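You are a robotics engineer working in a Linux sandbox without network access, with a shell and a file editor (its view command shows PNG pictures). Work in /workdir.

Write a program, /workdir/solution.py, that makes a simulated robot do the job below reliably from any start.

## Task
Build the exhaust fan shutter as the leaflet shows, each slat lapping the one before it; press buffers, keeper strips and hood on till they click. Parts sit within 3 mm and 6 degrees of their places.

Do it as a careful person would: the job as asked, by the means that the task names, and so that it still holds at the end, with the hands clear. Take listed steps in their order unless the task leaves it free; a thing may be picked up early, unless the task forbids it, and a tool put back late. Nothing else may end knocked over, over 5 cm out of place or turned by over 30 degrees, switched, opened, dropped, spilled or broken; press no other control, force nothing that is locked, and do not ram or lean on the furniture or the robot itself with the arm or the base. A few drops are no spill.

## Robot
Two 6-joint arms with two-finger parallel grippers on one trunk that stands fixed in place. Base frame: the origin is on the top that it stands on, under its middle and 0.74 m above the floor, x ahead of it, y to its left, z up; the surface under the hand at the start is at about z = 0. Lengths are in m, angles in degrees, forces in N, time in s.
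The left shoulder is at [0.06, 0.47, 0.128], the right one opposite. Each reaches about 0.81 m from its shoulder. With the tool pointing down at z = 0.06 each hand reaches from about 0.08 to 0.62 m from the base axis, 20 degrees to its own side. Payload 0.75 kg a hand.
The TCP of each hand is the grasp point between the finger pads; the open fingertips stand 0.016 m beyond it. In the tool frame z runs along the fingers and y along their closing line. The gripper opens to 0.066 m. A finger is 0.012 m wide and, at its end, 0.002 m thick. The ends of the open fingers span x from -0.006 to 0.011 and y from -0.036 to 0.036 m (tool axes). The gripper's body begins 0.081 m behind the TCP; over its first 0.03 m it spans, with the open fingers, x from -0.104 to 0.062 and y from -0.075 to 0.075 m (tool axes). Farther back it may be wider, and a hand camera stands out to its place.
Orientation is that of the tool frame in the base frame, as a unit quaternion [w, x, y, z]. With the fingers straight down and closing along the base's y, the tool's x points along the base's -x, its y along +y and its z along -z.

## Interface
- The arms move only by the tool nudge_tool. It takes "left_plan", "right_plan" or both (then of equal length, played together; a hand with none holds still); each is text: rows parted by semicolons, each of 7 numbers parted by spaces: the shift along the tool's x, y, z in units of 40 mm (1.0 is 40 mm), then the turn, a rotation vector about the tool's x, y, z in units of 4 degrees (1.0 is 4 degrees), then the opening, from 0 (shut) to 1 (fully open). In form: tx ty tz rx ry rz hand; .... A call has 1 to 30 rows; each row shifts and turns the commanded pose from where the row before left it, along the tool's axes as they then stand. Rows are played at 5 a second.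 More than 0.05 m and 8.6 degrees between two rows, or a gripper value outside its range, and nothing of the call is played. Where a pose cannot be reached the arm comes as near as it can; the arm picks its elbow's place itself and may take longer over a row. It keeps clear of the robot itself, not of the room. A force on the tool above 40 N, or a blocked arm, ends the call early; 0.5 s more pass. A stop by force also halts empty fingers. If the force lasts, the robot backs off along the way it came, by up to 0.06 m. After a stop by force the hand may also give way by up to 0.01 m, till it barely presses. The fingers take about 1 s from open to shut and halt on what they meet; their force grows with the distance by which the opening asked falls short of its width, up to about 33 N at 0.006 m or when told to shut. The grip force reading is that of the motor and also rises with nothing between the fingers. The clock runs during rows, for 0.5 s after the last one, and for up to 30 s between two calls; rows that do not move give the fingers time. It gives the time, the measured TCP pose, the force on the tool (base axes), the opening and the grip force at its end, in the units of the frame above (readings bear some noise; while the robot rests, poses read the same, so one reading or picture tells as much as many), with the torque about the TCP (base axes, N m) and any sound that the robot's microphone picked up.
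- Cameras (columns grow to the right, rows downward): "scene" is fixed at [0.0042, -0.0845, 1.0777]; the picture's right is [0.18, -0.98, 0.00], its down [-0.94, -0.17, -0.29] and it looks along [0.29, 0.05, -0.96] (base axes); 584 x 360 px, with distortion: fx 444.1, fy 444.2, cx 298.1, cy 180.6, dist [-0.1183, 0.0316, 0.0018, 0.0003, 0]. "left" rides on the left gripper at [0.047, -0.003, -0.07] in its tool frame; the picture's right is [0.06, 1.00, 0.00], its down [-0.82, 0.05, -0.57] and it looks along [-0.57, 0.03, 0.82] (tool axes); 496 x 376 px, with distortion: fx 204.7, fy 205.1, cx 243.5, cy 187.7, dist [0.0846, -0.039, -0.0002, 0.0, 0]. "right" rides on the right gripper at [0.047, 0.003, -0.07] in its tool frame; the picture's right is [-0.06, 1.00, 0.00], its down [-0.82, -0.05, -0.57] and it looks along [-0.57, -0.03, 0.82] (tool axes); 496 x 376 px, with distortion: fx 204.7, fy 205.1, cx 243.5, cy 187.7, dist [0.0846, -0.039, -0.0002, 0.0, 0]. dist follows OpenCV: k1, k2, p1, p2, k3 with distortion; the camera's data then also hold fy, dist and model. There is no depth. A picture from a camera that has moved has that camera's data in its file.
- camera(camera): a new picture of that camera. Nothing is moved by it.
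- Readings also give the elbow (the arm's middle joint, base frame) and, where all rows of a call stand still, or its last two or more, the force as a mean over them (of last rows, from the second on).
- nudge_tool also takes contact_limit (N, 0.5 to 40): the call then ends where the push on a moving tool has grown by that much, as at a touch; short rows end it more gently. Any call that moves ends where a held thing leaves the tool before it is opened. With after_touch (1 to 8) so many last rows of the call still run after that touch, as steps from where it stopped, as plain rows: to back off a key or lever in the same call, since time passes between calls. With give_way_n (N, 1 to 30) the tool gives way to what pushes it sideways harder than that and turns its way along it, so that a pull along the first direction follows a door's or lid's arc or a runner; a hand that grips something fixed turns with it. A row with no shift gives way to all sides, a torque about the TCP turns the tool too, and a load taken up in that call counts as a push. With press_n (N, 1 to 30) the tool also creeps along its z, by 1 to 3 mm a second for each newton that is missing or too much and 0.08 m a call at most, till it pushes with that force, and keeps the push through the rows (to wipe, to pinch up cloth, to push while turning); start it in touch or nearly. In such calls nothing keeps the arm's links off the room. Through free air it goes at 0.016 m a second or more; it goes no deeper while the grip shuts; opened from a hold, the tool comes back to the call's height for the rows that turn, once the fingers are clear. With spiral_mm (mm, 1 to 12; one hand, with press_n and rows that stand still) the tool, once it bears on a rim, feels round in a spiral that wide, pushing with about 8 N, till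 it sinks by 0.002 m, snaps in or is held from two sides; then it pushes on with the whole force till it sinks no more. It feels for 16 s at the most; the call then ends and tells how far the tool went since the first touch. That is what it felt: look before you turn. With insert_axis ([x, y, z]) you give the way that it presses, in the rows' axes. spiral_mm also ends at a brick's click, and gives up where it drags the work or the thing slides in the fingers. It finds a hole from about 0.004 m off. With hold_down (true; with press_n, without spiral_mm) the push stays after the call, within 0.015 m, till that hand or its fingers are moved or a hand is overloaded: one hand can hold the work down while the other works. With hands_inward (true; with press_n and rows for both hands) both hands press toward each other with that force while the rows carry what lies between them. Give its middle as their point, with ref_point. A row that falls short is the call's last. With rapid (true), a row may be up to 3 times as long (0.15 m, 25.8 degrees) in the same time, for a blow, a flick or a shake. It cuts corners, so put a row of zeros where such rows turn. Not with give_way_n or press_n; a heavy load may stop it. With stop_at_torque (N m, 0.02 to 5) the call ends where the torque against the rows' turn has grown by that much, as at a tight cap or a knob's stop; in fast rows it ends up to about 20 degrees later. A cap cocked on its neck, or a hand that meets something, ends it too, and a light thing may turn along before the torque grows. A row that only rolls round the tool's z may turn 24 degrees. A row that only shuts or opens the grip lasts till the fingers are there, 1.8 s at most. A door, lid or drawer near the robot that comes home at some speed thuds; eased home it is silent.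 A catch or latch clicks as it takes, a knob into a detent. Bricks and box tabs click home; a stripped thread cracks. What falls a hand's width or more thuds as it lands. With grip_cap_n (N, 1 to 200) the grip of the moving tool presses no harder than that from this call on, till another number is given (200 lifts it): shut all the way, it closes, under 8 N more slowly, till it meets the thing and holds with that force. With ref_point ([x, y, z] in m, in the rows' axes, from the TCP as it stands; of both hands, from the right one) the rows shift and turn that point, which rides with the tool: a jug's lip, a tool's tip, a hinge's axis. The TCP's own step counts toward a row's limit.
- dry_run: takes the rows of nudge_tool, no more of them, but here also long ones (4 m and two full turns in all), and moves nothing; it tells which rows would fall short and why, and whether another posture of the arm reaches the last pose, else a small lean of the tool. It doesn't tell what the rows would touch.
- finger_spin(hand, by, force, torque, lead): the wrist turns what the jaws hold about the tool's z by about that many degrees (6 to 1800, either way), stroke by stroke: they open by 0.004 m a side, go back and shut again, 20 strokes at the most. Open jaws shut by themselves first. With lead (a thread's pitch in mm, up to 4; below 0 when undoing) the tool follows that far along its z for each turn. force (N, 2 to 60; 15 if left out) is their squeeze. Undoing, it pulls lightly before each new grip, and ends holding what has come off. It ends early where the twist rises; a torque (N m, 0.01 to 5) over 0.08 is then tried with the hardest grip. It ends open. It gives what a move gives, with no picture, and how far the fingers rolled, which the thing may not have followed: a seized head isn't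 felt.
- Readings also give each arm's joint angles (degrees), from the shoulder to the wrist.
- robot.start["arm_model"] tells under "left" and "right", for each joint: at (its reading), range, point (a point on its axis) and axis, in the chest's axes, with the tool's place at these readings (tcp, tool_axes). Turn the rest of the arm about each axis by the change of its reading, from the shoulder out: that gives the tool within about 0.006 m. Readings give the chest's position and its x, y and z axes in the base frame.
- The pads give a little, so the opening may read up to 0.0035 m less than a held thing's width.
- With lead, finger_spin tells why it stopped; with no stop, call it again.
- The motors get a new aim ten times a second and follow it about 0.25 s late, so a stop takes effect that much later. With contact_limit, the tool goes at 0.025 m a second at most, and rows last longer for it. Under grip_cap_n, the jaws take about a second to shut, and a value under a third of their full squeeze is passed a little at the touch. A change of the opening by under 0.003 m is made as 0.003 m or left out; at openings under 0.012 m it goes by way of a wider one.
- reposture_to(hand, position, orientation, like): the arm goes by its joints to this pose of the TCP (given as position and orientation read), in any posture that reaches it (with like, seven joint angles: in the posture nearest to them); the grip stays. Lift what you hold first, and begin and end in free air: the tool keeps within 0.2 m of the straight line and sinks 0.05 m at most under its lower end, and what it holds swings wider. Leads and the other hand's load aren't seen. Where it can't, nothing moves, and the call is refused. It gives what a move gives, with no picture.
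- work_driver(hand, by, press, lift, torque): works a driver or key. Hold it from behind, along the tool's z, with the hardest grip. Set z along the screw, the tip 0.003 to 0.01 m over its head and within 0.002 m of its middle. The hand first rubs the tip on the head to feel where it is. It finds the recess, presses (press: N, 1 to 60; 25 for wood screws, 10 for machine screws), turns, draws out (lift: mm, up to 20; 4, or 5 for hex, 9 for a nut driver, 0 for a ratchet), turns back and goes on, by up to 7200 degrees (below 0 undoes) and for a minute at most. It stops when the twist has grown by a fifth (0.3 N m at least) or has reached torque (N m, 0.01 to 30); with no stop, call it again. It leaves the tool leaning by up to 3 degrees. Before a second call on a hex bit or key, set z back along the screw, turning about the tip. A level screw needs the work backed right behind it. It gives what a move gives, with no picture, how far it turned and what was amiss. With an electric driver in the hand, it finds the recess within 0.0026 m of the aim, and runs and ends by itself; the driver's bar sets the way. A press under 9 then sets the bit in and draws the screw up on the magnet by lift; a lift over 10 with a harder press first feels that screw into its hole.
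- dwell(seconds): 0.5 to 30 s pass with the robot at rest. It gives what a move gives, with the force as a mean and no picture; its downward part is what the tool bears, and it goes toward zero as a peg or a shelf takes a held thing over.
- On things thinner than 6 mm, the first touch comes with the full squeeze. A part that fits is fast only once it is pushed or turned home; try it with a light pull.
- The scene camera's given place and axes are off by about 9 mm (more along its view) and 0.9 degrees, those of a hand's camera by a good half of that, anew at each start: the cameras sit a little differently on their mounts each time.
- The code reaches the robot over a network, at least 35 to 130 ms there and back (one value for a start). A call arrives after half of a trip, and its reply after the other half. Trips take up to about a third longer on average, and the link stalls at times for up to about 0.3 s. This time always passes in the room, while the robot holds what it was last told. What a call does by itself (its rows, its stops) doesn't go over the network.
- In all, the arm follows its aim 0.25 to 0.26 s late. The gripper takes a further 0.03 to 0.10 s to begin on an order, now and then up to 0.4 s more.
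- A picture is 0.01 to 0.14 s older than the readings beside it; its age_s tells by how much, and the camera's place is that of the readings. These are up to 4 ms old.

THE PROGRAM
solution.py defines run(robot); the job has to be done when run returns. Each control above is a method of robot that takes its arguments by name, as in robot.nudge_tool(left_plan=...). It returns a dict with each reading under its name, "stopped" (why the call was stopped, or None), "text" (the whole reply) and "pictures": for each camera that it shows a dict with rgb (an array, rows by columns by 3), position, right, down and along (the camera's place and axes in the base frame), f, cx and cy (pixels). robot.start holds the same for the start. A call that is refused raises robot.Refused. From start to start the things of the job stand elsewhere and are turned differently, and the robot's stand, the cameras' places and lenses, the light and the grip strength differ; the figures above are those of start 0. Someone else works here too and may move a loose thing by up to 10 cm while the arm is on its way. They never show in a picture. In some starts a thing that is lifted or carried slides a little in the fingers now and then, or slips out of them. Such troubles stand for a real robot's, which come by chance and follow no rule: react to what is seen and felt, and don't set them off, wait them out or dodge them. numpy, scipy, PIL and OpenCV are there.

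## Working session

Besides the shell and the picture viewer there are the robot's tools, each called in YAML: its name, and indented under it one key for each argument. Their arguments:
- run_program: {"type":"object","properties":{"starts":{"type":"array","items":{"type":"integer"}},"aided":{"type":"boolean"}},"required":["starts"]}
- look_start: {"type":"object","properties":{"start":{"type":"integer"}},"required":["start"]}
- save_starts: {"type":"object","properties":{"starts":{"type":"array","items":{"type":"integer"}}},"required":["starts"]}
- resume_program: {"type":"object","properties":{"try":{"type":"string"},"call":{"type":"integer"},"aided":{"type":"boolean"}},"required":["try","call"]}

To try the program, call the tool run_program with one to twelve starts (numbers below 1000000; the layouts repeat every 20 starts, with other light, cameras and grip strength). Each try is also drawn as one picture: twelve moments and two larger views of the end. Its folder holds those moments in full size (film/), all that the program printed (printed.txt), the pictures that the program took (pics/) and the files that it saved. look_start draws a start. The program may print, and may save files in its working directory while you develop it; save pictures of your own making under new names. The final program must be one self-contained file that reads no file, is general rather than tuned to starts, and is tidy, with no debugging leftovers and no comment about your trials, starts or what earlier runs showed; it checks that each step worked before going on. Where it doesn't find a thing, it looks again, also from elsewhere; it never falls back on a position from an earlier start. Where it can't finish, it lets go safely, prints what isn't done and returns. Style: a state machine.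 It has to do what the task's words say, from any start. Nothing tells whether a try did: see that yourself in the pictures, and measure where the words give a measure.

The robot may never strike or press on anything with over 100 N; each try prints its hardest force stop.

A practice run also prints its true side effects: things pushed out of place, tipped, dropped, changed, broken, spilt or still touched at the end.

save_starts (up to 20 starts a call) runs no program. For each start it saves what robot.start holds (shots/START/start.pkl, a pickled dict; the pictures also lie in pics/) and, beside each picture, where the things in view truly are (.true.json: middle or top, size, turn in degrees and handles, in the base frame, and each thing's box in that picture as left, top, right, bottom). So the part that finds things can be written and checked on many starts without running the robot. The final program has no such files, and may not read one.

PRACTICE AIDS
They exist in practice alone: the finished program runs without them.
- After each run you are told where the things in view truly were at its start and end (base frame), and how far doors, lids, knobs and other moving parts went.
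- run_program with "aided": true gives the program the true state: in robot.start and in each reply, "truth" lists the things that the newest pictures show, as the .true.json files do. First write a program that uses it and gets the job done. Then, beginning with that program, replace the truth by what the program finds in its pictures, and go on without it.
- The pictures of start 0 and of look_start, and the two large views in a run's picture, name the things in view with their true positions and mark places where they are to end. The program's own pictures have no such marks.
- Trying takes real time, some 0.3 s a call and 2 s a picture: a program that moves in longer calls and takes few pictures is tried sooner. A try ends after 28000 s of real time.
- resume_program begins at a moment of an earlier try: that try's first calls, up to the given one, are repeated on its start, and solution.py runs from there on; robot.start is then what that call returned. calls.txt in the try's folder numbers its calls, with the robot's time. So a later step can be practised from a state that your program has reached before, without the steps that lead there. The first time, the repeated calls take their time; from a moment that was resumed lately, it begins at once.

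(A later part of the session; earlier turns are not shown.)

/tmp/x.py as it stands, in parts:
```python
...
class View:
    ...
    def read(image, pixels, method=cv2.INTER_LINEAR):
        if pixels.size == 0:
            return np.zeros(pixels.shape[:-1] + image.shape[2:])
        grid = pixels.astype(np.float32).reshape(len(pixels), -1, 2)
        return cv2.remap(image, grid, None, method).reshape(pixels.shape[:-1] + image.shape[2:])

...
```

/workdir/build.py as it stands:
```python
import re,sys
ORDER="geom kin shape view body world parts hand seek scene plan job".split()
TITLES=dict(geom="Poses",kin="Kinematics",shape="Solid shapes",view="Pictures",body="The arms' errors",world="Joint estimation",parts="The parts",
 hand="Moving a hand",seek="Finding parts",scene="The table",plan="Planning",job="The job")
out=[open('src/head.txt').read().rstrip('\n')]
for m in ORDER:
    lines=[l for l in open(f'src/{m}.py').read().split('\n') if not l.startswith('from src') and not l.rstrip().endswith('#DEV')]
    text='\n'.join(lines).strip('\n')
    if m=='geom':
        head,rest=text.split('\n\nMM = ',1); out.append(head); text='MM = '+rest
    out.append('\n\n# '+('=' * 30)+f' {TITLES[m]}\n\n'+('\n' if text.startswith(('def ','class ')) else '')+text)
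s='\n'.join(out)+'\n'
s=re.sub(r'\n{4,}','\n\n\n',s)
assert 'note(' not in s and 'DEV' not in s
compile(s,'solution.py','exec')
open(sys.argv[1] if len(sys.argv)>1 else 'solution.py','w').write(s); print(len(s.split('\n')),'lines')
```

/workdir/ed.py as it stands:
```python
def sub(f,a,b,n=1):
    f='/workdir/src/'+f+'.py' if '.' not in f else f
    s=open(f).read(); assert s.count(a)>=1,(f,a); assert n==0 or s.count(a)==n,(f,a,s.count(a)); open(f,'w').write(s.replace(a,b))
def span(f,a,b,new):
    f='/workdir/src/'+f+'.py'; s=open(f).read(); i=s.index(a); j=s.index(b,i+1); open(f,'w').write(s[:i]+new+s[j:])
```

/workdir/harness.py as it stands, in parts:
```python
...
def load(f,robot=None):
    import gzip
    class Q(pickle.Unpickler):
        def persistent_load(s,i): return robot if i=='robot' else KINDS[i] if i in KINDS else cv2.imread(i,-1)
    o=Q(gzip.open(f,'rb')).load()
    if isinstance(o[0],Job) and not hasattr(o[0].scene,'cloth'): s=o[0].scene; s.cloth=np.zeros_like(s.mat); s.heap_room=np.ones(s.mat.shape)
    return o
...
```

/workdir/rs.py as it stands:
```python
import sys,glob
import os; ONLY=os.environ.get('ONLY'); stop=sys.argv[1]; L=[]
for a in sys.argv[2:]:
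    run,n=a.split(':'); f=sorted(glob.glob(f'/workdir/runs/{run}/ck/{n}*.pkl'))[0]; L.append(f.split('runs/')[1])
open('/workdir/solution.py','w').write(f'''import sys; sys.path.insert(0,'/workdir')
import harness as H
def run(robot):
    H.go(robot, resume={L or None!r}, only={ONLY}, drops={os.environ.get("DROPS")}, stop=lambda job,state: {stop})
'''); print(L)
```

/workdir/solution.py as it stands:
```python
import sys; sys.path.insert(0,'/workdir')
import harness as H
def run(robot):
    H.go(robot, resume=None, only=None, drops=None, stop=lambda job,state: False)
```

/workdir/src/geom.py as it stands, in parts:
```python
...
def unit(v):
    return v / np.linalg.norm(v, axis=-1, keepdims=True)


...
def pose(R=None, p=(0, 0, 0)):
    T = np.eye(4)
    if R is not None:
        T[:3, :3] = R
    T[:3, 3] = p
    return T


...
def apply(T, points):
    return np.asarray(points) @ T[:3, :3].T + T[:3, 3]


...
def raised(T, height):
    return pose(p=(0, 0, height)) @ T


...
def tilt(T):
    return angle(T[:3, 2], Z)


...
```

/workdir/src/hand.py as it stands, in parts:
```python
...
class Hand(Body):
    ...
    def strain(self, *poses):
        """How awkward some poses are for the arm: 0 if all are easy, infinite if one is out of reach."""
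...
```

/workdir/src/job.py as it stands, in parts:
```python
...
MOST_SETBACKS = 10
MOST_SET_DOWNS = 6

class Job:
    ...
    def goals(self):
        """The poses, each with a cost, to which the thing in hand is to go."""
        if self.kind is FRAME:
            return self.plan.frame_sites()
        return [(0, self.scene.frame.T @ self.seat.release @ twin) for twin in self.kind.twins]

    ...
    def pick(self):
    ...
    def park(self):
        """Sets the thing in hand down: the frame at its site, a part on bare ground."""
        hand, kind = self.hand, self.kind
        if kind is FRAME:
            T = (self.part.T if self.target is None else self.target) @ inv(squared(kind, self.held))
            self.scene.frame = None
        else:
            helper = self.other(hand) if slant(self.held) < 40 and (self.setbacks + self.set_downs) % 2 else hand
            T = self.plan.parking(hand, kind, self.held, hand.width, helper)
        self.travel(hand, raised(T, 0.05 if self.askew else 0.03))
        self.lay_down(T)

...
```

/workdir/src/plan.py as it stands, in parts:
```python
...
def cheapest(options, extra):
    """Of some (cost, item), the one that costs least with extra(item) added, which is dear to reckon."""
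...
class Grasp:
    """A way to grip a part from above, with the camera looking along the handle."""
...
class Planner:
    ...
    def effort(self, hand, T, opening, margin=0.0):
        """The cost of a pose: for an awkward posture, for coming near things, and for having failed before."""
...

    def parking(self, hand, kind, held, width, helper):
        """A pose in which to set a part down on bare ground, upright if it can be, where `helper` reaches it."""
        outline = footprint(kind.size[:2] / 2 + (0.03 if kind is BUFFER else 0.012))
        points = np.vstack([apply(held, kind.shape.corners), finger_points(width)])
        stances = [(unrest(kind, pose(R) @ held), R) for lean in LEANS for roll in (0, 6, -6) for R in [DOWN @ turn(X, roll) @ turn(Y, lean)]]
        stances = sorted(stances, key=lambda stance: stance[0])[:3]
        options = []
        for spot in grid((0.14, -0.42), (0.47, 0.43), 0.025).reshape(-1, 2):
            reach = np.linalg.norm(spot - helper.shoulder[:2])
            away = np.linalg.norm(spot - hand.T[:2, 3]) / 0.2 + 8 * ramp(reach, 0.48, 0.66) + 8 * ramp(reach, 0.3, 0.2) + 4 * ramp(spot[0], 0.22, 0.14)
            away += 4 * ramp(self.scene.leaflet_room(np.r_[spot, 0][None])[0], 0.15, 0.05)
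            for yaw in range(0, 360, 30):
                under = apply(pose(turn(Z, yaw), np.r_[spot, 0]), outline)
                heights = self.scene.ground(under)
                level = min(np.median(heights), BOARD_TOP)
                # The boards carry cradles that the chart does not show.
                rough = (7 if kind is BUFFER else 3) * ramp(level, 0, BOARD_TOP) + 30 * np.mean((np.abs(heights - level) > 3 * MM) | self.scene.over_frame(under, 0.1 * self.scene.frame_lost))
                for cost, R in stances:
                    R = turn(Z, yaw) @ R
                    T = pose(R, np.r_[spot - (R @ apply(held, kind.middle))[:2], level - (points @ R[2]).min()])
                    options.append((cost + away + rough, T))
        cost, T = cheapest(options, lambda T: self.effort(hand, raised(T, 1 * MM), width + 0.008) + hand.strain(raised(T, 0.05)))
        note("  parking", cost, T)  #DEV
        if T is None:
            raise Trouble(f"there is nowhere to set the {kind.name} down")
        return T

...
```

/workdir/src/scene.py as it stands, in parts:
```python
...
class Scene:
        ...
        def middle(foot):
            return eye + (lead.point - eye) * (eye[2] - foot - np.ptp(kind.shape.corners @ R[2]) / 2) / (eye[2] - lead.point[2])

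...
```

```bash
cd /workdir; cat > p9.py <<'EOF'
from ed import *
sub('plan','''    def parking(self, hand,''','''    def righting(self, P):
        """The cost of the easiest grip from which a buffer that falls over from P can be stood up."""
        along = unit(P[:3, 2] * (1, 1, 0) + 1e-3 * X)
        lying = pose(np.c_[Z, np.cross(along, Z), along], apply(P, BUFFER.middle) - BUFFER.middle[2] * along)
        grips = [Grasp(BUFFER.handles[-1], way, 0, 28 * way, 0, 0).at(lying)[0] for way in (1, -1)]
        return min([8] + [self.effort(hand, T, 0.025) + hand.strain(raised(T, 0.08)) for T in grips for hand in self.hands])

    def parking(self, hand,''')
sub('plan','''        cost, T = cheapest(options, lambda T: self.effort(hand, raised(T, 1 * MM), width + 0.008) + hand.strain(raised(T, 0.05)))
''','''
        def extra(T):
            cost = self.effort(hand, raised(T, 1 * MM), width + 0.008) + hand.strain(raised(T, 0.05))
            return cost + self.righting(T @ held) if kind is BUFFER and cost < np.inf and tilt(T @ held) > 28 else cost

        cost, T = cheapest(options, extra)
''')
sub('job','''hand.width, helper)
''','''hand.width, helper)
            self.plan.failed.append(T)
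''')
sub('job','MOST_SET_DOWNS = 6','MOST_SET_DOWNS = 8')
EOF
python p9.py; cat > t66.py <<'EOF'
from harness import *
import glob
for run,n in (('038_start302','0228'),('038_start302','0259'),('038_start302','0289'),('038_start314','0241'),('038_start314','0278')):
    job,_=load(glob.glob(f'runs/{run}/ck/{n}_set_down.pkl')[0])
    t=time.time(); T=job.plan.parking(job.hand,job.kind,job.held,job.hand.width,job.hand); print(time.time()-t)
    P=T@job.held; along = unit(P[:3, 2] * (1, 1, 0) + 1e-3 * X)
    lying = pose(np.c_[Z, np.cross(along, Z), along], apply(P, BUFFER.middle) - BUFFER.middle[2] * along); lying[2,3]=0.007
    job.plan.pick(BUFFER,lying,job.goals())
EOF
python t66.py
```

```text
   parking 15.8 [[ 0.32 -0.86 -0.39  0.4 ] [-0.7  -0.5   0.52 -0.08] [-0.64  0.1  -0.76  0.02] [ 0.    0.    0.    1.  ]]
3.355665683746338
   pick left 16.1 -1 0 -28 0 0 0.013
   parking 13.2 [[ 0.86  0.5   0.1   0.19] [ 0.48 -0.86  0.18 -0.1 ] [ 0.17 -0.1  -0.98  0.02] [ 0.    0.    0.    1.  ]]
2.030838966369629
   pick right 16.2 -1 0 -28 0 0 0.013
   parking 13.6 [[-0.98  0.   -0.17  0.42] [-0.02  0.99  0.1  -0.07] [ 0.17  0.1  -0.98  0.02] [ 0.    0.    0.    1.  ]]
3.018911838531494
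   pick right 16.1 -1 0 -28 0 0 0.013
   parking 15.8 [[ 0.07 -0.99  0.08  0.41] [-0.77  0.    0.64 -0.43] [-0.64 -0.1  -0.76  0.02] [ 0.    0.    0.    1.  ]]
1.2442960739135742
   pick right 15.7 1 0 28 0 0 0.013
   parking 14.2 [[-0.   -1.   -0.    0.41] [-0.88  0.   -0.47 -0.41] [ 0.47  0.   -0.88  0.02] [ 0.    0.    0.    1.  ]]
1.316826581954956
   pick right 15.6 1 0 35 0 0 0.013
```

```bash
cd /workdir; python build.py; python -c "import ast;ast.parse(open('solution.py').read())"; cp solution.py old/solution_039.py; python rs.py False
```

```text
2260 lines
[]
```

run_program:
  starts: [402,414,404,410,408,403,411,412,415,418,419,409]

```text
start 402: the program ran to its end; ended at 1383 s after 789 calls; force stops 0; side effects: none; picture: runs/042_start402/film.png
truly, at the start (base frame, m): shutter frame middle [0.271, 0.023, 0.022], turned 96.0 degrees; shutter slat middle [0.224, 0.274, 0.024], turned -95.0 degrees; shutter slat middle [0.288, 0.269, 0.024], turned -95.0 degrees; shutter slat middle [0.352, 0.264, 0.024], turned -95.0 degrees; shutter slat middle [0.416, 0.259, 0.024], turned -95.0 degrees; shutter slat middle [0.479, 0.254, 0.024], turned -95.0 degrees; insect screen middle [0.365, -0.205, 0.024], turned -90.0 degrees; rubber buffer middle [0.212, -0.434, 0.006], turned -140.0 degrees; keeper strip middle [0.205, -0.323, 0.015], turned -99.0 degrees; keeper strip middle [0.325, -0.367, 0.015], turned -90.0 degrees; rain hood middle [0.475, -0.225, 0.027], turned -90.0 degrees; trim board middle [0.35, -0.255, 0.008], turned -90.0 degrees; slat board middle [0.352, 0.264, 0.011], turned -95.0 degrees; brown plug middle [0.525, -0.268, 0.006], turned 0.0 degrees; leaflet middle [0.645, 0.003, 0.133], turned -90.0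 degrees; yellow plug middle [0.554, -0.268, 0.006], turned 0.0 degrees
truly, at the end (base frame, m): shutter frame middle [0.277, 0.041, 0.022], turned 175.0 degrees; shutter slat middle [0.275, 0.018, 0.033], turned 175.0 degrees; shutter slat middle [0.278, 0.046, 0.033], turned 175.0 degrees; shutter slat middle [0.282, 0.102, 0.033], turned 175.0 degrees; shutter slat middle [0.28, 0.074, 0.033], turned 175.0 degrees; shutter slat middle [0.272, -0.009, 0.033], turned 175.0 degrees; insect screen middle [0.277, 0.039, 0.012], turned -5.0 degrees; rubber buffer middle [0.244, 0.123, 0.025], turned -102.0 degrees; rubber buffer middle [0.324, 0.116, 0.025], turned 104.0 degrees; keeper strip middle [0.358, 0.034, 0.04], turned 175.0 degrees; keeper strip middle [0.197, 0.048, 0.04], turned -5.0 degrees; rain hood middle [0.27, -0.045, 0.052], turned 175.0 degrees; trim board middle [0.35, -0.255, 0.008], turned -90.0 degrees; slat board middle [0.352, 0.264, 0.011], turned -95.0 degrees; brown lead middle [0.525, -0.395, 0.003]; brown plug middle [0.525, -0.268, 0.006], turned 0.0 degrees
614 keeper strip, insert: the frame is not where it was
641 keeper strip, insert: the frame is not where it was
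end: seated 11 calls 789 t 1382.6 real 2431 cpu 277 MB 272

start 414: the program ran to its end; ended at 1184 s after 515 calls; force stops 0; side effects: none; picture: runs/042_start414/film.png
truly, at the start (base frame, m): shutter frame middle [0.279, 0.029, 0.022], turned -88.0 degrees; shutter slat middle [0.164, 0.25, 0.024], turned -88.0 degrees; shutter slat middle [0.228, 0.252, 0.024], turned -88.0 degrees; shutter slat middle [0.292, 0.254, 0.024], turned -88.0 degrees; shutter slat middle [0.356, 0.257, 0.024], turned -88.0 degrees; shutter slat middle [0.419, 0.259, 0.024], turned -88.0 degrees; insect screen middle [0.315, -0.205, 0.024], turned -90.0 degrees; rubber buffer middle [0.21, -0.111, 0.006], turned 176.0 degrees; rubber buffer middle [0.196, -0.462, 0.006], turned 104.0 degrees; keeper strip middle [0.275, -0.317, 0.015], turned -90.0 degrees; keeper strip middle [0.303, -0.396, 0.014], turned -73.0 degrees; rain hood middle [0.425, -0.225, 0.027], turned -90.0 degrees; trim board middle [0.3, -0.255, 0.008], turned -90.0 degrees; brown plug middle [0.475, -0.268, 0.006], turned 0.0 degrees; yellow plug middle [0.504, -0.268, 0.006], turned 0.0 degrees; leaflet middle [0.586, 0.135, 0.133], turned -93.0 degrees
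truly, at the end (base frame, m): shutter frame middle [0.274, 0.043, 0.022], turned -179.0 degrees; shutter slat middle [0.164, 0.25, 0.024], turned -88.0 degrees; shutter slat middle [0.228, 0.252, 0.024], turned -88.0 degrees; shutter slat middle [0.294, 0.255, 0.024], turned -92.0 degrees; shutter slat middle [0.348, 0.247, 0.026], turned -107.0 degrees; shutter slat middle [0.42, 0.258, 0.024], turned -88.0 degrees; insect screen middle [0.275, 0.04, 0.012], turned 0.0 degrees; rubber buffer middle [0.325, 0.252, 0.015], turned 145.0 degrees; keeper strip middle [0.275, -0.317, 0.015], turned -90.0 degrees; keeper strip middle [0.303, -0.396, 0.014], turned -73.0 degrees; rain hood middle [0.425, -0.225, 0.027], turned -90.0 degrees; slat board middle [0.292, 0.254, 0.011], turned -88.0 degrees; trim board middle [0.3, -0.255, 0.008], turned -90.0 degrees; brown lead middle [0.475, -0.395, 0.003]; brown plug middle [0.475, -0.268, 0.006], turned 0.0 degrees; yellow lead middle [0.505, -0.395, 0.003]
167 buffer, insert: the frame is not where it was
232 buffer, set_down: the left arm was stopped: stopped in row 18 (left hand): the held thing left the tool; the commanded pose is now the measured one
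252 buffer, pick: it is not where it was
296 buffer, pick: something is in the fingers' way
323 buffer, pick: something is in the fingers' way
331 buffer, find: not found
370 buffer, pick: it is not where it was
416 buffer, pick: something is in the fingers' way
441 buffer, pick: something is in the fingers' way
464 buffer, pick: something is in the fingers' way
489 buffer, pick: something is in the fingers' way
512 buffer, pick: something is in the fingers' way
512 Not done: buffer, slat, slat, slat, slat, slat, keeper strip, keeper strip, hood
end: seated 2 calls 515 t 1183.6 real 1876 cpu 208 MB 284

start 404: the program ran to its end; ended at 1418 s after 848 calls; force stops 0; side effects: none; picture: runs/042_start404/film.png
truly, at the start (base frame, m): shutter frame middle [0.255, 0.068, 0.022], turned -90.0 degrees; shutter slat middle [0.185, 0.313, 0.024], turned -89.0 degrees; shutter slat middle [0.249, 0.315, 0.024], turned -89.0 degrees; shutter slat middle [0.313, 0.317, 0.024], turned -89.0 degrees; shutter slat middle [0.373, 0.352, 0.023], turned 91.0 degrees; shutter slat middle [0.446, 0.237, 0.019], turned -86.0 degrees; insect screen middle [0.294, -0.129, 0.024], turned 85.0 degrees; rubber buffer middle [0.159, -0.103, 0.006], turned -89.0 degrees; rubber buffer middle [0.357, -0.282, 0.015], turned 170.0 degrees; keeper strip middle [0.207, -0.264, 0.015], turned 92.0 degrees; keeper strip middle [0.318, -0.387, 0.012], turned 24.0 degrees; rain hood middle [0.429, -0.183, 0.027], turned -93.0 degrees; trim board middle [0.303, -0.207, 0.008], turned -93.0 degrees; brown plug middle [0.475, -0.218, 0.006], turned 0.0 degrees; yellow plug middle [0.504, -0.218, 0.006], turned 0.0 degrees; slat board middle [0.314, 0.317, 0.011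], turned -89.0 degrees
truly, at the end (base frame, m): shutter frame middle [0.268, 0.052, 0.022], turned -179.0 degrees; shutter slat middle [0.268, 0.029, 0.033], turned -179.0 degrees; shutter slat middle [0.266, 0.114, 0.033], turned -179.0 degrees; shutter slat middle [0.267, 0.085, 0.033], turned -179.0 degrees; shutter slat middle [0.268, 0.057, 0.033], turned -179.0 degrees; shutter slat middle [0.269, 0.001, 0.033], turned -180.0 degrees; keeper strip middle [0.349, 0.053, 0.04], turned -179.0 degrees; keeper strip middle [0.186, 0.051, 0.04], turned -180.0 degrees; rain hood middle [0.269, -0.034, 0.052], turned -179.0 degrees; slat board middle [0.314, 0.317, 0.011], turned -89.0 degrees; trim board middle [0.303, -0.207, 0.008], turned -93.0 degrees; brown lead middle [0.475, -0.345, 0.003]; brown plug middle [0.475, -0.218, 0.006], turned 0.0 degrees; yellow lead middle [0.505, -0.345, 0.003]; brown plug middle [0.475, -0.472, 0.006], turned 0.0 degrees; yellow plug middle [0.504, -0.218, 0.006], turned 0.0 degrees
188 buffer, pick: it is not where it was
end: seated 11 calls 848 t 1417.5 real 2654 cpu 294 MB 278

start 410: the program ran to its end; ended at 1302 s after 757 calls; force stops 0; side effects: none; picture: runs/042_start410/film.png
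truly, at the start (base frame, m): shutter frame middle [0.366, 0.022, 0.022], turned -94.0 degrees; shutter slat middle [0.214, 0.265, 0.024], turned -89.0 degrees; shutter slat middle [0.278, 0.266, 0.024], turned -89.0 degrees; shutter slat middle [0.342, 0.268, 0.024], turned -89.0 degrees; shutter slat middle [0.406, 0.27, 0.024], turned -89.0 degrees; shutter slat middle [0.47, 0.271, 0.024], turned -89.0 degrees; insect screen middle [0.328, -0.218, 0.024], turned -134.0 degrees; keeper strip middle [0.4, -0.417, 0.006], turned 88.0 degrees; keeper strip middle [0.245, -0.37, 0.015], turned 92.0 degrees; rain hood middle [0.485, -0.269, 0.012], turned 93.0 degrees; trim board middle [0.35, -0.255, 0.008], turned -90.0 degrees; slat board middle [0.342, 0.268, 0.011], turned -89.0 degrees; brown plug middle [0.525, -0.268, 0.006], turned 0.0 degrees; leaflet middle [0.639, 0.094, 0.133], turned -91.0 degrees; yellow plug middle [0.554, -0.268, 0.006], turned 0.0 degrees; brown lead middle [0.525, -0.395, 0.003]
truly, at the end (base frame, m): shutter frame middle [0.28, 0.043, 0.022], turned 180.0 degrees; shutter slat middle [0.279, -0.007, 0.033], turned 179.0 degrees; shutter slat middle [0.28, 0.048, 0.033], turned 180.0 degrees; shutter slat middle [0.281, 0.021, 0.033], turned 180.0 degrees; shutter slat middle [0.28, 0.077, 0.033], turned 180.0 degrees; shutter slat middle [0.281, 0.105, 0.033], turned 179.0 degrees; insect screen middle [0.281, 0.04, 0.012], turned 180.0 degrees; keeper strip middle [0.199, 0.044, 0.04], turned 179.0 degrees; keeper strip middle [0.361, 0.043, 0.04], turned 0.0 degrees; rain hood middle [0.279, -0.043, 0.052], turned 179.0 degrees; slat board middle [0.342, 0.268, 0.011], turned -89.0 degrees; trim board middle [0.35,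 -0.255, 0.008], turned -90.0 degrees; brown lead middle [0.525, -0.395, 0.003]; brown plug middle [0.525, -0.268, 0.006], turned 0.0 degrees; yellow lead middle [0.555, -0.395, 0.003]; yellow plug middle [0.554, -0.268, 0.006], turned 0.0 degrees
end: seated 11 calls 757 t 1301.5 real 2290 cpu 238 MB 272

start 408: the program ran to its end; ended at 1144 s after 707 calls; force stops 0; side effects: none; picture: runs/042_start408/film.png
truly, at the start (base frame, m): shutter frame middle [0.306, 0.036, 0.022], turned -88.0 degrees; shutter slat middle [0.184, 0.26, 0.024], turned -86.0 degrees; shutter slat middle [0.248, 0.265, 0.024], turned -86.0 degrees; shutter slat middle [0.312, 0.27, 0.024], turned -86.0 degrees; shutter slat middle [0.376, 0.275, 0.024], turned -86.0 degrees; shutter slat middle [0.44, 0.28, 0.024], turned -86.0 degrees; insect screen middle [0.297, -0.182, 0.024], turned -18.0 degrees; keeper strip middle [0.275, -0.317, 0.015], turned -90.0 degrees; keeper strip middle [0.244, -0.395, 0.014], turned -106.0 degrees; rain hood middle [0.456, -0.256, 0.011], turned 90.0 degrees; leaflet middle [0.585, 0.025, 0.133], turned -90.0 degrees; slat board middle [0.312, 0.27, 0.011], turned -86.0 degrees; trim board middle [0.3, -0.255, 0.008], turned -90.0 degrees; brown plug middle [0.478, -0.268, 0.006], turned -1.0 degrees; yellow plug middle [0.504, -0.268, 0.006], turned 0.0 degrees; brown lead middle [0.475, -0.395, 0.003]
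truly, at the end (base frame, m): shutter frame middle [0.278, 0.039, 0.022], turned -179.0 degrees; shutter slat middle [0.28, -0.011, 0.033], turned -179.0 degrees; shutter slat middle [0.278, 0.073, 0.033], turned -179.0 degrees; shutter slat middle [0.277, 0.101, 0.033], turned -179.0 degrees; shutter slat middle [0.278, 0.017, 0.033], turned -179.0 degrees; shutter slat middle [0.278, 0.044, 0.033], turned -179.0 degrees; insect screen middle [0.278, 0.036, 0.012], turned 1.0 degrees; keeper strip middle [0.359, 0.04, 0.04], turned 1.0 degrees; keeper strip middle [0.196, 0.038, 0.04], turned -179.0 degrees; rain hood middle [0.279, -0.047, 0.052], turned -179.0 degrees; slat board middle [0.312, 0.27, 0.011], turned -86.0 degrees; trim board middle [0.3, -0.255, 0.008], turned -90.0 degrees; brown lead middle [0.475, -0.395, 0.003]; brown plug middle [0.478, -0.268, 0.006], turned -1.0 degrees; yellow lead middle [0.505, -0.395, 0.003]; yellow plug middle [0.504, -0.268, 0.006], turned 0.0 degrees
483 keeper strip, pick: it is not where it was
end: seated 11 calls 707 t 1144.0 real 2079 cpu 203 MB 269

start 403: the program ran to its end; ended at 1194 s after 653 calls; force stops 0; side effects: none; picture: runs/042_start403/film.png
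truly, at the start (base frame, m): shutter frame middle [0.257, 0.071, 0.022], turned 21.0 degrees; shutter slat middle [0.207, 0.293, 0.017], turned -124.0 degrees; shutter slat middle [0.306, 0.31, 0.024], turned -90.0 degrees; shutter slat middle [0.37, 0.31, 0.024], turned -90.0 degrees; shutter slat middle [0.434, 0.31, 0.024], turned -90.0 degrees; shutter slat middle [0.498, 0.31, 0.024], turned -90.0 degrees; insect screen middle [0.377, -0.162, 0.024], turned -91.0 degrees; rubber buffer middle [0.275, -0.126, 0.015], turned 150.0 degrees; rubber buffer middle [0.403, -0.326, 0.015], turned -80.0 degrees; keeper strip middle [0.334, -0.273, 0.015], turned -91.0 degrees; keeper strip middle [0.334, -0.414, 0.011], turned 16.0 degrees; rain hood middle [0.535, -0.197, 0.017], turned 178.0 degrees; trim board middle [0.361, -0.211, 0.008], turned -91.0 degrees; brown plug middle [0.525, -0.218, 0.006], turned 0.0 degrees; slat board middle [0.37, 0.31, 0.011], turned -90.0 degrees; yellow plug middle [0.554, -0.218, 0.006], turned 0.0 degrees
truly, at the end (base frame, m): shutter frame middle [0.267, 0.041, 0.022], turned -179.0 degrees; shutter slat middle [0.267, 0.075, 0.033], turned -179.0 degrees; shutter slat middle [0.266, 0.103, 0.033], turned -179.0 degrees; shutter slat middle [0.268, 0.019, 0.033], turned -179.0 degrees; shutter slat middle [0.267, 0.047, 0.033], turned -179.0 degrees; shutter slat middle [0.268, -0.009, 0.033], turned -180.0 degrees; keeper strip middle [0.186, 0.041, 0.04], turned 1.0 degrees; keeper strip middle [0.348, 0.042, 0.04], turned -179.0 degrees; rain hood middle [0.267, -0.045, 0.052], turned -179.0 degrees; slat board middle [0.369, 0.31, 0.011], turned -90.0 degrees; trim board middle [0.361, -0.211, 0.008], turned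 -91.0 degrees; brown lead middle [0.525, -0.345, 0.003]; brown plug middle [0.525, -0.218, 0.006], turned 0.0 degrees; brown plug middle [0.525, -0.472, 0.006], turned 0.0 degrees; yellow lead middle [0.555, -0.345, 0.003]; yellow plug middle [0.554, -0.218, 0.006], turned 0.0 degrees
245 slat, pick: the left arm was stopped: stopped in row 7 (left hand): the held thing left the tool; the commanded pose is now the measured one
596 hood, hand_over: the right arm was stopped: stopped in row 16 (right hand): the held thing left the tool; the commanded pose is now the measured one
end: seated 11 calls 653 t 1194.2 real 2044 cpu 213 MB 272

start 411: the program ran to its end; ended at 1015 s after 609 calls; force stops 0; side effects: none; picture: runs/042_start411/film.png
truly, at the start (base frame, m): shutter frame middle [0.272, 0.076, 0.022], turned 6.0 degrees; shutter slat middle [0.224, 0.324, 0.024], turned -90.0 degrees; shutter slat middle [0.288, 0.324, 0.024], turned -90.0 degrees; shutter slat middle [0.352, 0.324, 0.024], turned -90.0 degrees; shutter slat middle [0.416, 0.323, 0.024], turned -90.0 degrees; shutter slat middle [0.48, 0.323, 0.024], turned -90.0 degrees; insect screen middle [0.365, -0.155, 0.024], turned -90.0 degrees; rubber buffer middle [0.245, -0.115, 0.015], turned -90.0 degrees; keeper strip middle [0.325, -0.267, 0.015], turned -90.0 degrees; keeper strip middle [0.389, -0.376, 0.012], turned 56.0 degrees; rain hood middle [0.488, -0.201, 0.016], turned 74.0 degrees; trim board middle [0.35, -0.205, 0.008], turned -90.0 degrees; slat board middle [0.353, 0.324, 0.011], turned -90.0 degrees; brown plug middle [0.525, -0.218, 0.006], turned 0.0 degrees; leaflet middle [0.628, 0.103, 0.133], turned -90.0 degrees; yellow plug middle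 [0.554, -0.218, 0.006], turned 0.0 degrees
truly, at the end (base frame, m): shutter frame middle [0.274, 0.044, 0.022], turned 179.0 degrees; shutter slat middle [0.275, 0.022, 0.033], turned 179.0 degrees; shutter slat middle [0.274, 0.05, 0.033], turned 179.0 degrees; shutter slat middle [0.276, 0.106, 0.033], turned 179.0 degrees; shutter slat middle [0.275, 0.077, 0.033], turned 179.0 degrees; shutter slat middle [0.275, -0.006, 0.033], turned 179.0 degrees; insect screen middle [0.275, 0.042, 0.012], turned 179.0 degrees; keeper strip middle [0.193, 0.045, 0.04], turned -1.0 degrees; keeper strip middle [0.355, 0.043, 0.04], turned 179.0 degrees; rain hood middle [0.273, -0.042, 0.052], turned 179.0 degrees; slat board middle [0.353, 0.324, 0.011], turned -90.0 degrees; trim board middle [0.349, -0.205, 0.008], turned -90.0 degrees; brown lead middle [0.525, -0.345, 0.003]; brown plug middle [0.525, -0.218, 0.006], turned 0.0 degrees; brown plug middle [0.525, -0.472, 0.006], turned 0.0 degrees; yellow lead middle [0.555, -0.345, 0.003]
end: seated 11 calls 609 t 1015.1 real 1849 cpu 182 MB 266

start 412: the program ran to its end; ended at 1040 s after 620 calls; force stops 0; side effects: none; picture: runs/042_start412/film.png
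truly, at the start (base frame, m): shutter frame middle [0.336, 0.027, 0.022], turned -96.0 degrees; shutter slat middle [0.159, 0.257, 0.024], turned -88.0 degrees; shutter slat middle [0.223, 0.259, 0.024], turned -88.0 degrees; shutter slat middle [0.287, 0.262, 0.024], turned -88.0 degrees; shutter slat middle [0.351, 0.265, 0.024], turned -88.0 degrees; shutter slat middle [0.415, 0.267, 0.024], turned -88.0 degrees; insect screen middle [0.314, -0.203, 0.024], turned -92.0 degrees; keeper strip middle [0.296, -0.313, 0.015], turned 79.0 degrees; keeper strip middle [0.259, -0.452, 0.011], turned 157.0 degrees; rain hood middle [0.495, -0.249, 0.011], turned -35.0 degrees; trim board middle [0.298, -0.252, 0.008], turned -92.0 degrees; brown plug middle [0.473, -0.271, 0.006], turned -2.0 degrees; yellow plug middle [0.501, -0.272, 0.006], turned -2.0 degrees; brown lead middle [0.468, -0.398, 0.003]; yellow lead middle [0.497, -0.399, 0.003]; slat board middle [0.288, 0.262, 0.011], turned -88.0 degrees
truly, at the end (base frame, m): shutter frame middle [0.273, 0.047, 0.022], turned -180.0 degrees; shutter slat middle [0.273, 0.024, 0.033], turned -180.0 degrees; shutter slat middle [0.273, 0.052, 0.033], turned -180.0 degrees; shutter slat middle [0.274, 0.081, 0.033], turned -180.0 degrees; shutter slat middle [0.274, 0.109, 0.033], turned -180.0 degrees; shutter slat middle [0.274, -0.003, 0.033], turned -180.0 degrees; insect screen middle [0.273, 0.046, 0.012], turned 0.0 degrees; keeper strip middle [0.354, 0.047, 0.04], turned -180.0 degrees; keeper strip middle [0.192, 0.047, 0.04], turned 0.0 degrees; rain hood middle [0.273, -0.039, 0.052], turned -180.0 degrees; slat board middle [0.288, 0.262, 0.011], turned -88.0 degrees; trim board middle [0.298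, -0.252, 0.008], turned -92.0 degrees; brown lead middle [0.468, -0.398, 0.003]; brown plug middle [0.473, -0.271, 0.006], turned -2.0 degrees; yellow lead middle [0.497, -0.399, 0.003]; yellow plug middle [0.501, -0.272, 0.006], turned -1.0 degrees
end: seated 11 calls 620 t 1040.1 real 1931 cpu 202 MB 273

start 415: the program ran to its end; ended at 1072 s after 641 calls; force stops 0; side effects: none; picture: runs/042_start415/film.png
truly, at the start (base frame, m): shutter frame middle [0.331, 0.083, 0.022], turned -91.0 degrees; shutter slat middle [0.233, 0.318, 0.024], turned -93.0 degrees; shutter slat middle [0.296, 0.315, 0.024], turned -93.0 degrees; shutter slat middle [0.36, 0.312, 0.024], turned -93.0 degrees; shutter slat middle [0.424, 0.309, 0.024], turned -93.0 degrees; shutter slat middle [0.488, 0.306, 0.024], turned -93.0 degrees; insect screen middle [0.37, -0.17, 0.024], turned -93.0 degrees; rubber buffer middle [0.228, -0.102, 0.015], turned -72.0 degrees; rubber buffer middle [0.292, -0.269, 0.015], turned 53.0 degrees; keeper strip middle [0.206, -0.3, 0.015], turned -21.0 degrees; keeper strip middle [0.38, -0.412, 0.011], turned 39.0 degrees; rain hood middle [0.479, -0.194, 0.027], turned -93.0 degrees; trim board middle [0.353, -0.219, 0.008], turned -93.0 degrees; brown plug middle [0.525, -0.218, 0.006], turned 0.0 degrees; yellow plug middle [0.554, -0.218, 0.006], turned 0.0 degrees; brown lead middle [0.525, -0.345, 0.003]
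truly, at the end (base frame, m): shutter frame middle [0.272, 0.047, 0.022], turned 180.0 degrees; shutter slat middle [0.272, 0.025, 0.033], turned 180.0 degrees; shutter slat middle [0.273, 0.053, 0.033], turned 180.0 degrees; shutter slat middle [0.273, 0.081, 0.033], turned 180.0 degrees; shutter slat middle [0.273, 0.108, 0.033], turned 180.0 degrees; shutter slat middle [0.271, -0.003, 0.033], turned 180.0 degrees; rubber buffer middle [0.313, 0.126, 0.025], turned 111.0 degrees; rubber buffer middle [0.233, 0.126, 0.025], turned 23.0 degrees; keeper strip middle [0.353, 0.047, 0.04], turned 180.0 degrees; keeper strip middle [0.191, 0.048, 0.04], turned 0.0 degrees; rain hood middle [0.272, -0.039, 0.052], turned 180.0 degrees; slat board middle [0.361, 0.312, 0.011], turned -93.0 degrees; trim board middle [0.353, -0.219, 0.008], turned -93.0 degrees; brown lead middle [0.525, -0.345, 0.003]; brown plug middle [0.525, -0.218, 0.006], turned 0.0 degrees; brown plug middle [0.525, -0.472, 0.006], turned 0.0 degrees
473 keeper strip, pick: the right arm was stopped: stopped in row 7 (right hand): the held thing left the tool; the commanded pose is now the measured one
end: seated 11 calls 641 t 1072.0 real 1950 cpu 195 MB 271

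start 418: the program ran to its end; ended at 1138 s after 651 calls; force stops 0; side effects: none; picture: runs/042_start418/film.png
truly, at the start (base frame, m): shutter frame middle [0.365, 0.071, 0.022], turned -7.0 degrees; shutter slat middle [0.242, 0.31, 0.024], turned -90.0 degrees; shutter slat middle [0.306, 0.31, 0.024], turned -90.0 degrees; shutter slat middle [0.37, 0.31, 0.024], turned -90.0 degrees; shutter slat middle [0.434, 0.31, 0.024], turned -90.0 degrees; shutter slat middle [0.498, 0.31, 0.024], turned -90.0 degrees; insect screen middle [0.365, -0.155, 0.024], turned -90.0 degrees; rubber buffer middle [0.265, -0.222, 0.015], turned 58.0 degrees; keeper strip middle [0.2, -0.295, 0.014], turned -83.0 degrees; keeper strip middle [0.355, -0.378, 0.011], turned -120.0 degrees; rain hood middle [0.573, -0.193, 0.011], turned 3.0 degrees; trim board middle [0.35, -0.205, 0.008], turned -90.0 degrees; slat board middle [0.37, 0.31, 0.011], turned -90.0 degrees; brown plug middle [0.529, -0.214, 0.006], turned -2.0 degrees; leaflet middle [0.635, 0.075, 0.133], turned -90.0 degrees; yellow plug middle [0.558, -0.215, 0.006], turned -1.0 degrees
truly, at the end (base frame, m): shutter frame middle [0.273, 0.047, 0.022], turned -179.0 degrees; shutter slat middle [0.273, 0.053, 0.033], turned -179.0 degrees; shutter slat middle [0.272, 0.081, 0.033], turned -179.0 degrees; shutter slat middle [0.273, 0.025, 0.033], turned -179.0 degrees; shutter slat middle [0.273, 0.109, 0.033], turned -179.0 degrees; shutter slat middle [0.272, -0.005, 0.033], turned -179.0 degrees; insect screen middle [0.272, 0.045, 0.012], turned -179.0 degrees; keeper strip middle [0.354, 0.048, 0.04], turned -179.0 degrees; keeper strip middle [0.192, 0.046, 0.04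], turned 1.0 degrees; rain hood middle [0.274, -0.039, 0.052], turned -179.0 degrees; slat board middle [0.37, 0.31, 0.011], turned -90.0 degrees; trim board middle [0.35, -0.205, 0.008], turned -90.0 degrees; brown lead middle [0.525, -0.342, 0.003]; brown plug middle [0.522, -0.469, 0.006], turned -1.0 degrees; brown plug middle [0.528, -0.215, 0.006], turned -2.0 degrees; yellow lead middle [0.555, -0.342, 0.003]
end: seated 11 calls 651 t 1138.1 real 2081 cpu 213 MB 278

start 419: the program ran to its end; ended at 1289 s after 752 calls; force stops 0; side effects: none; picture: runs/042_start419/film.png
truly, at the start (base frame, m): shutter frame middle [0.29, 0.091, 0.022], turned 180.0 degrees; shutter slat middle [0.235, 0.319, 0.024], turned -93.0 degrees; shutter slat middle [0.299, 0.316, 0.024], turned -93.0 degrees; shutter slat middle [0.363, 0.312, 0.024], turned -93.0 degrees; shutter slat middle [0.433, 0.293, 0.024], turned -95.0 degrees; shutter slat middle [0.491, 0.305, 0.024], turned -93.0 degrees; insect screen middle [0.365, -0.155, 0.024], turned -90.0 degrees; rubber buffer middle [0.232, -0.138, 0.015], turned 158.0 degrees; rubber buffer middle [0.245, -0.175, 0.015], turned -90.0 degrees; keeper strip middle [0.292, -0.253, 0.015], turned -93.0 degrees; keeper strip middle [0.37, -0.346, 0.014], turned 59.0 degrees; rain hood middle [0.475, -0.175, 0.027], turned -90.0 degrees; slat board middle [0.364, 0.312, 0.011], turned -93.0 degrees; trim board middle [0.35, -0.205, 0.008], turned -90.0 degrees; leaflet middle [0.643, 0.073, 0.133], turned -89.0 degrees; brown plug middle [0.525, -0.218, 0.006], turned 0.0 degrees
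truly, at the end (base frame, m): shutter frame middle [0.276, 0.05, 0.022], turned -179.0 degrees; shutter slat middle [0.275, 0.084, 0.033], turned -179.0 degrees; shutter slat middle [0.274, 0.112, 0.033], turned -179.0 degrees; shutter slat middle [0.275, 0.056, 0.033], turned -179.0 degrees; shutter slat middle [0.277, 0.028, 0.033], turned -179.0 degrees; shutter slat middle [0.278, 0.0, 0.033], turned -179.0 degrees; insect screen middle [0.276, 0.05, 0.012], turned -179.0 degrees; keeper strip middle [0.357, 0.052, 0.04], turned 1.0 degrees; keeper strip middle [0.195, 0.048, 0.04], turned -179.0 degrees; rain hood middle [0.278, -0.036, 0.052], turned -179.0 degrees; slat board middle [0.363, 0.312, 0.011], turned -93.0 degrees; trim board middle [0.35, -0.205, 0.008], turned -90.0 degrees; brown lead middle [0.525, -0.345, 0.003]; brown plug middle [0.525, -0.218, 0.006], turned 0.0 degrees; brown plug middle [0.525, -0.472, 0.006], turned 0.0 degrees; yellow lead middle [0.555, -0.345, 0.003]
462 slat, insert: the left arm was stopped: stopped in row 10 (left hand): the held thing left the tool; the commanded pose is now the measured one
end: seated 11 calls 752 t 1289.0 real 2337 cpu 240 MB 272

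start 409: the program ran to its end; ended at 1798 s after 888 calls; force stops 0; side effects: none; picture: runs/042_start409/film.png
truly, at the start (base frame, m): shutter frame middle [0.333, 0.072, 0.022], turned -160.0 degrees; shutter slat middle [0.232, 0.324, 0.024], turned -90.0 degrees; shutter slat middle [0.296, 0.324, 0.024], turned -90.0 degrees; shutter slat middle [0.36, 0.325, 0.024], turned -90.0 degrees; shutter slat middle [0.424, 0.325, 0.024], turned -90.0 degrees; shutter slat middle [0.488, 0.325, 0.024], turned -90.0 degrees; insect screen middle [0.365, -0.155, 0.024], turned -90.0 degrees; rubber buffer middle [0.256, -0.118, 0.015], turned -74.0 degrees; rubber buffer middle [0.329, -0.315, 0.015], turned -104.0 degrees; keeper strip middle [0.325, -0.267, 0.015], turned -90.0 degrees; keeper strip middle [0.249, -0.42, 0.006], turned 50.0 degrees; rain hood middle [0.475, -0.175, 0.027], turned -90.0 degrees; trim board middle [0.35, -0.205, 0.008], turned -90.0 degrees; brown plug middle [0.525, -0.218, 0.006], turned 0.0 degrees; yellow plug middle [0.554, -0.218, 0.006], turned 0.0 degrees; brown lead middle [0.525, -0.345, 0.003]
truly, at the end (base frame, m): shutter frame middle [0.267, 0.046, 0.022], turned -179.0 degrees; shutter slat middle [0.267, 0.051, 0.033], turned -179.0 degrees; shutter slat middle [0.267, 0.079, 0.033], turned -180.0 degrees; shutter slat middle [0.267, 0.107, 0.033], turned -179.0 degrees; shutter slat middle [0.266, -0.006, 0.033], turned -179.0 degrees; shutter slat middle [0.267, 0.023, 0.033], turned -179.0 degrees; keeper strip middle [0.186, 0.045, 0.04], turned 1.0 degrees; keeper strip middle [0.348, 0.047, 0.04], turned 0.0 degrees; rain hood middle [0.268, -0.04, 0.052], turned -179.0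 degrees; slat board middle [0.36, 0.325, 0.011], turned -90.0 degrees; trim board middle [0.35, -0.205, 0.008], turned -90.0 degrees; brown lead middle [0.525, -0.345, 0.003]; brown plug middle [0.525, -0.218, 0.006], turned 0.0 degrees; brown plug middle [0.525, -0.472, 0.006], turned 0.0 degrees; yellow lead middle [0.555, -0.345, 0.003]; yellow plug middle [0.554, -0.218, 0.006], turned 0.0 degrees
422 slat, find: not found
475 slat, find: not found
534 slat, find: not found
581 slat, find: not found
638 slat, find: not found
end: seated 11 calls 888 t 1798.4 real 2968 cpu 402 MB 274
```

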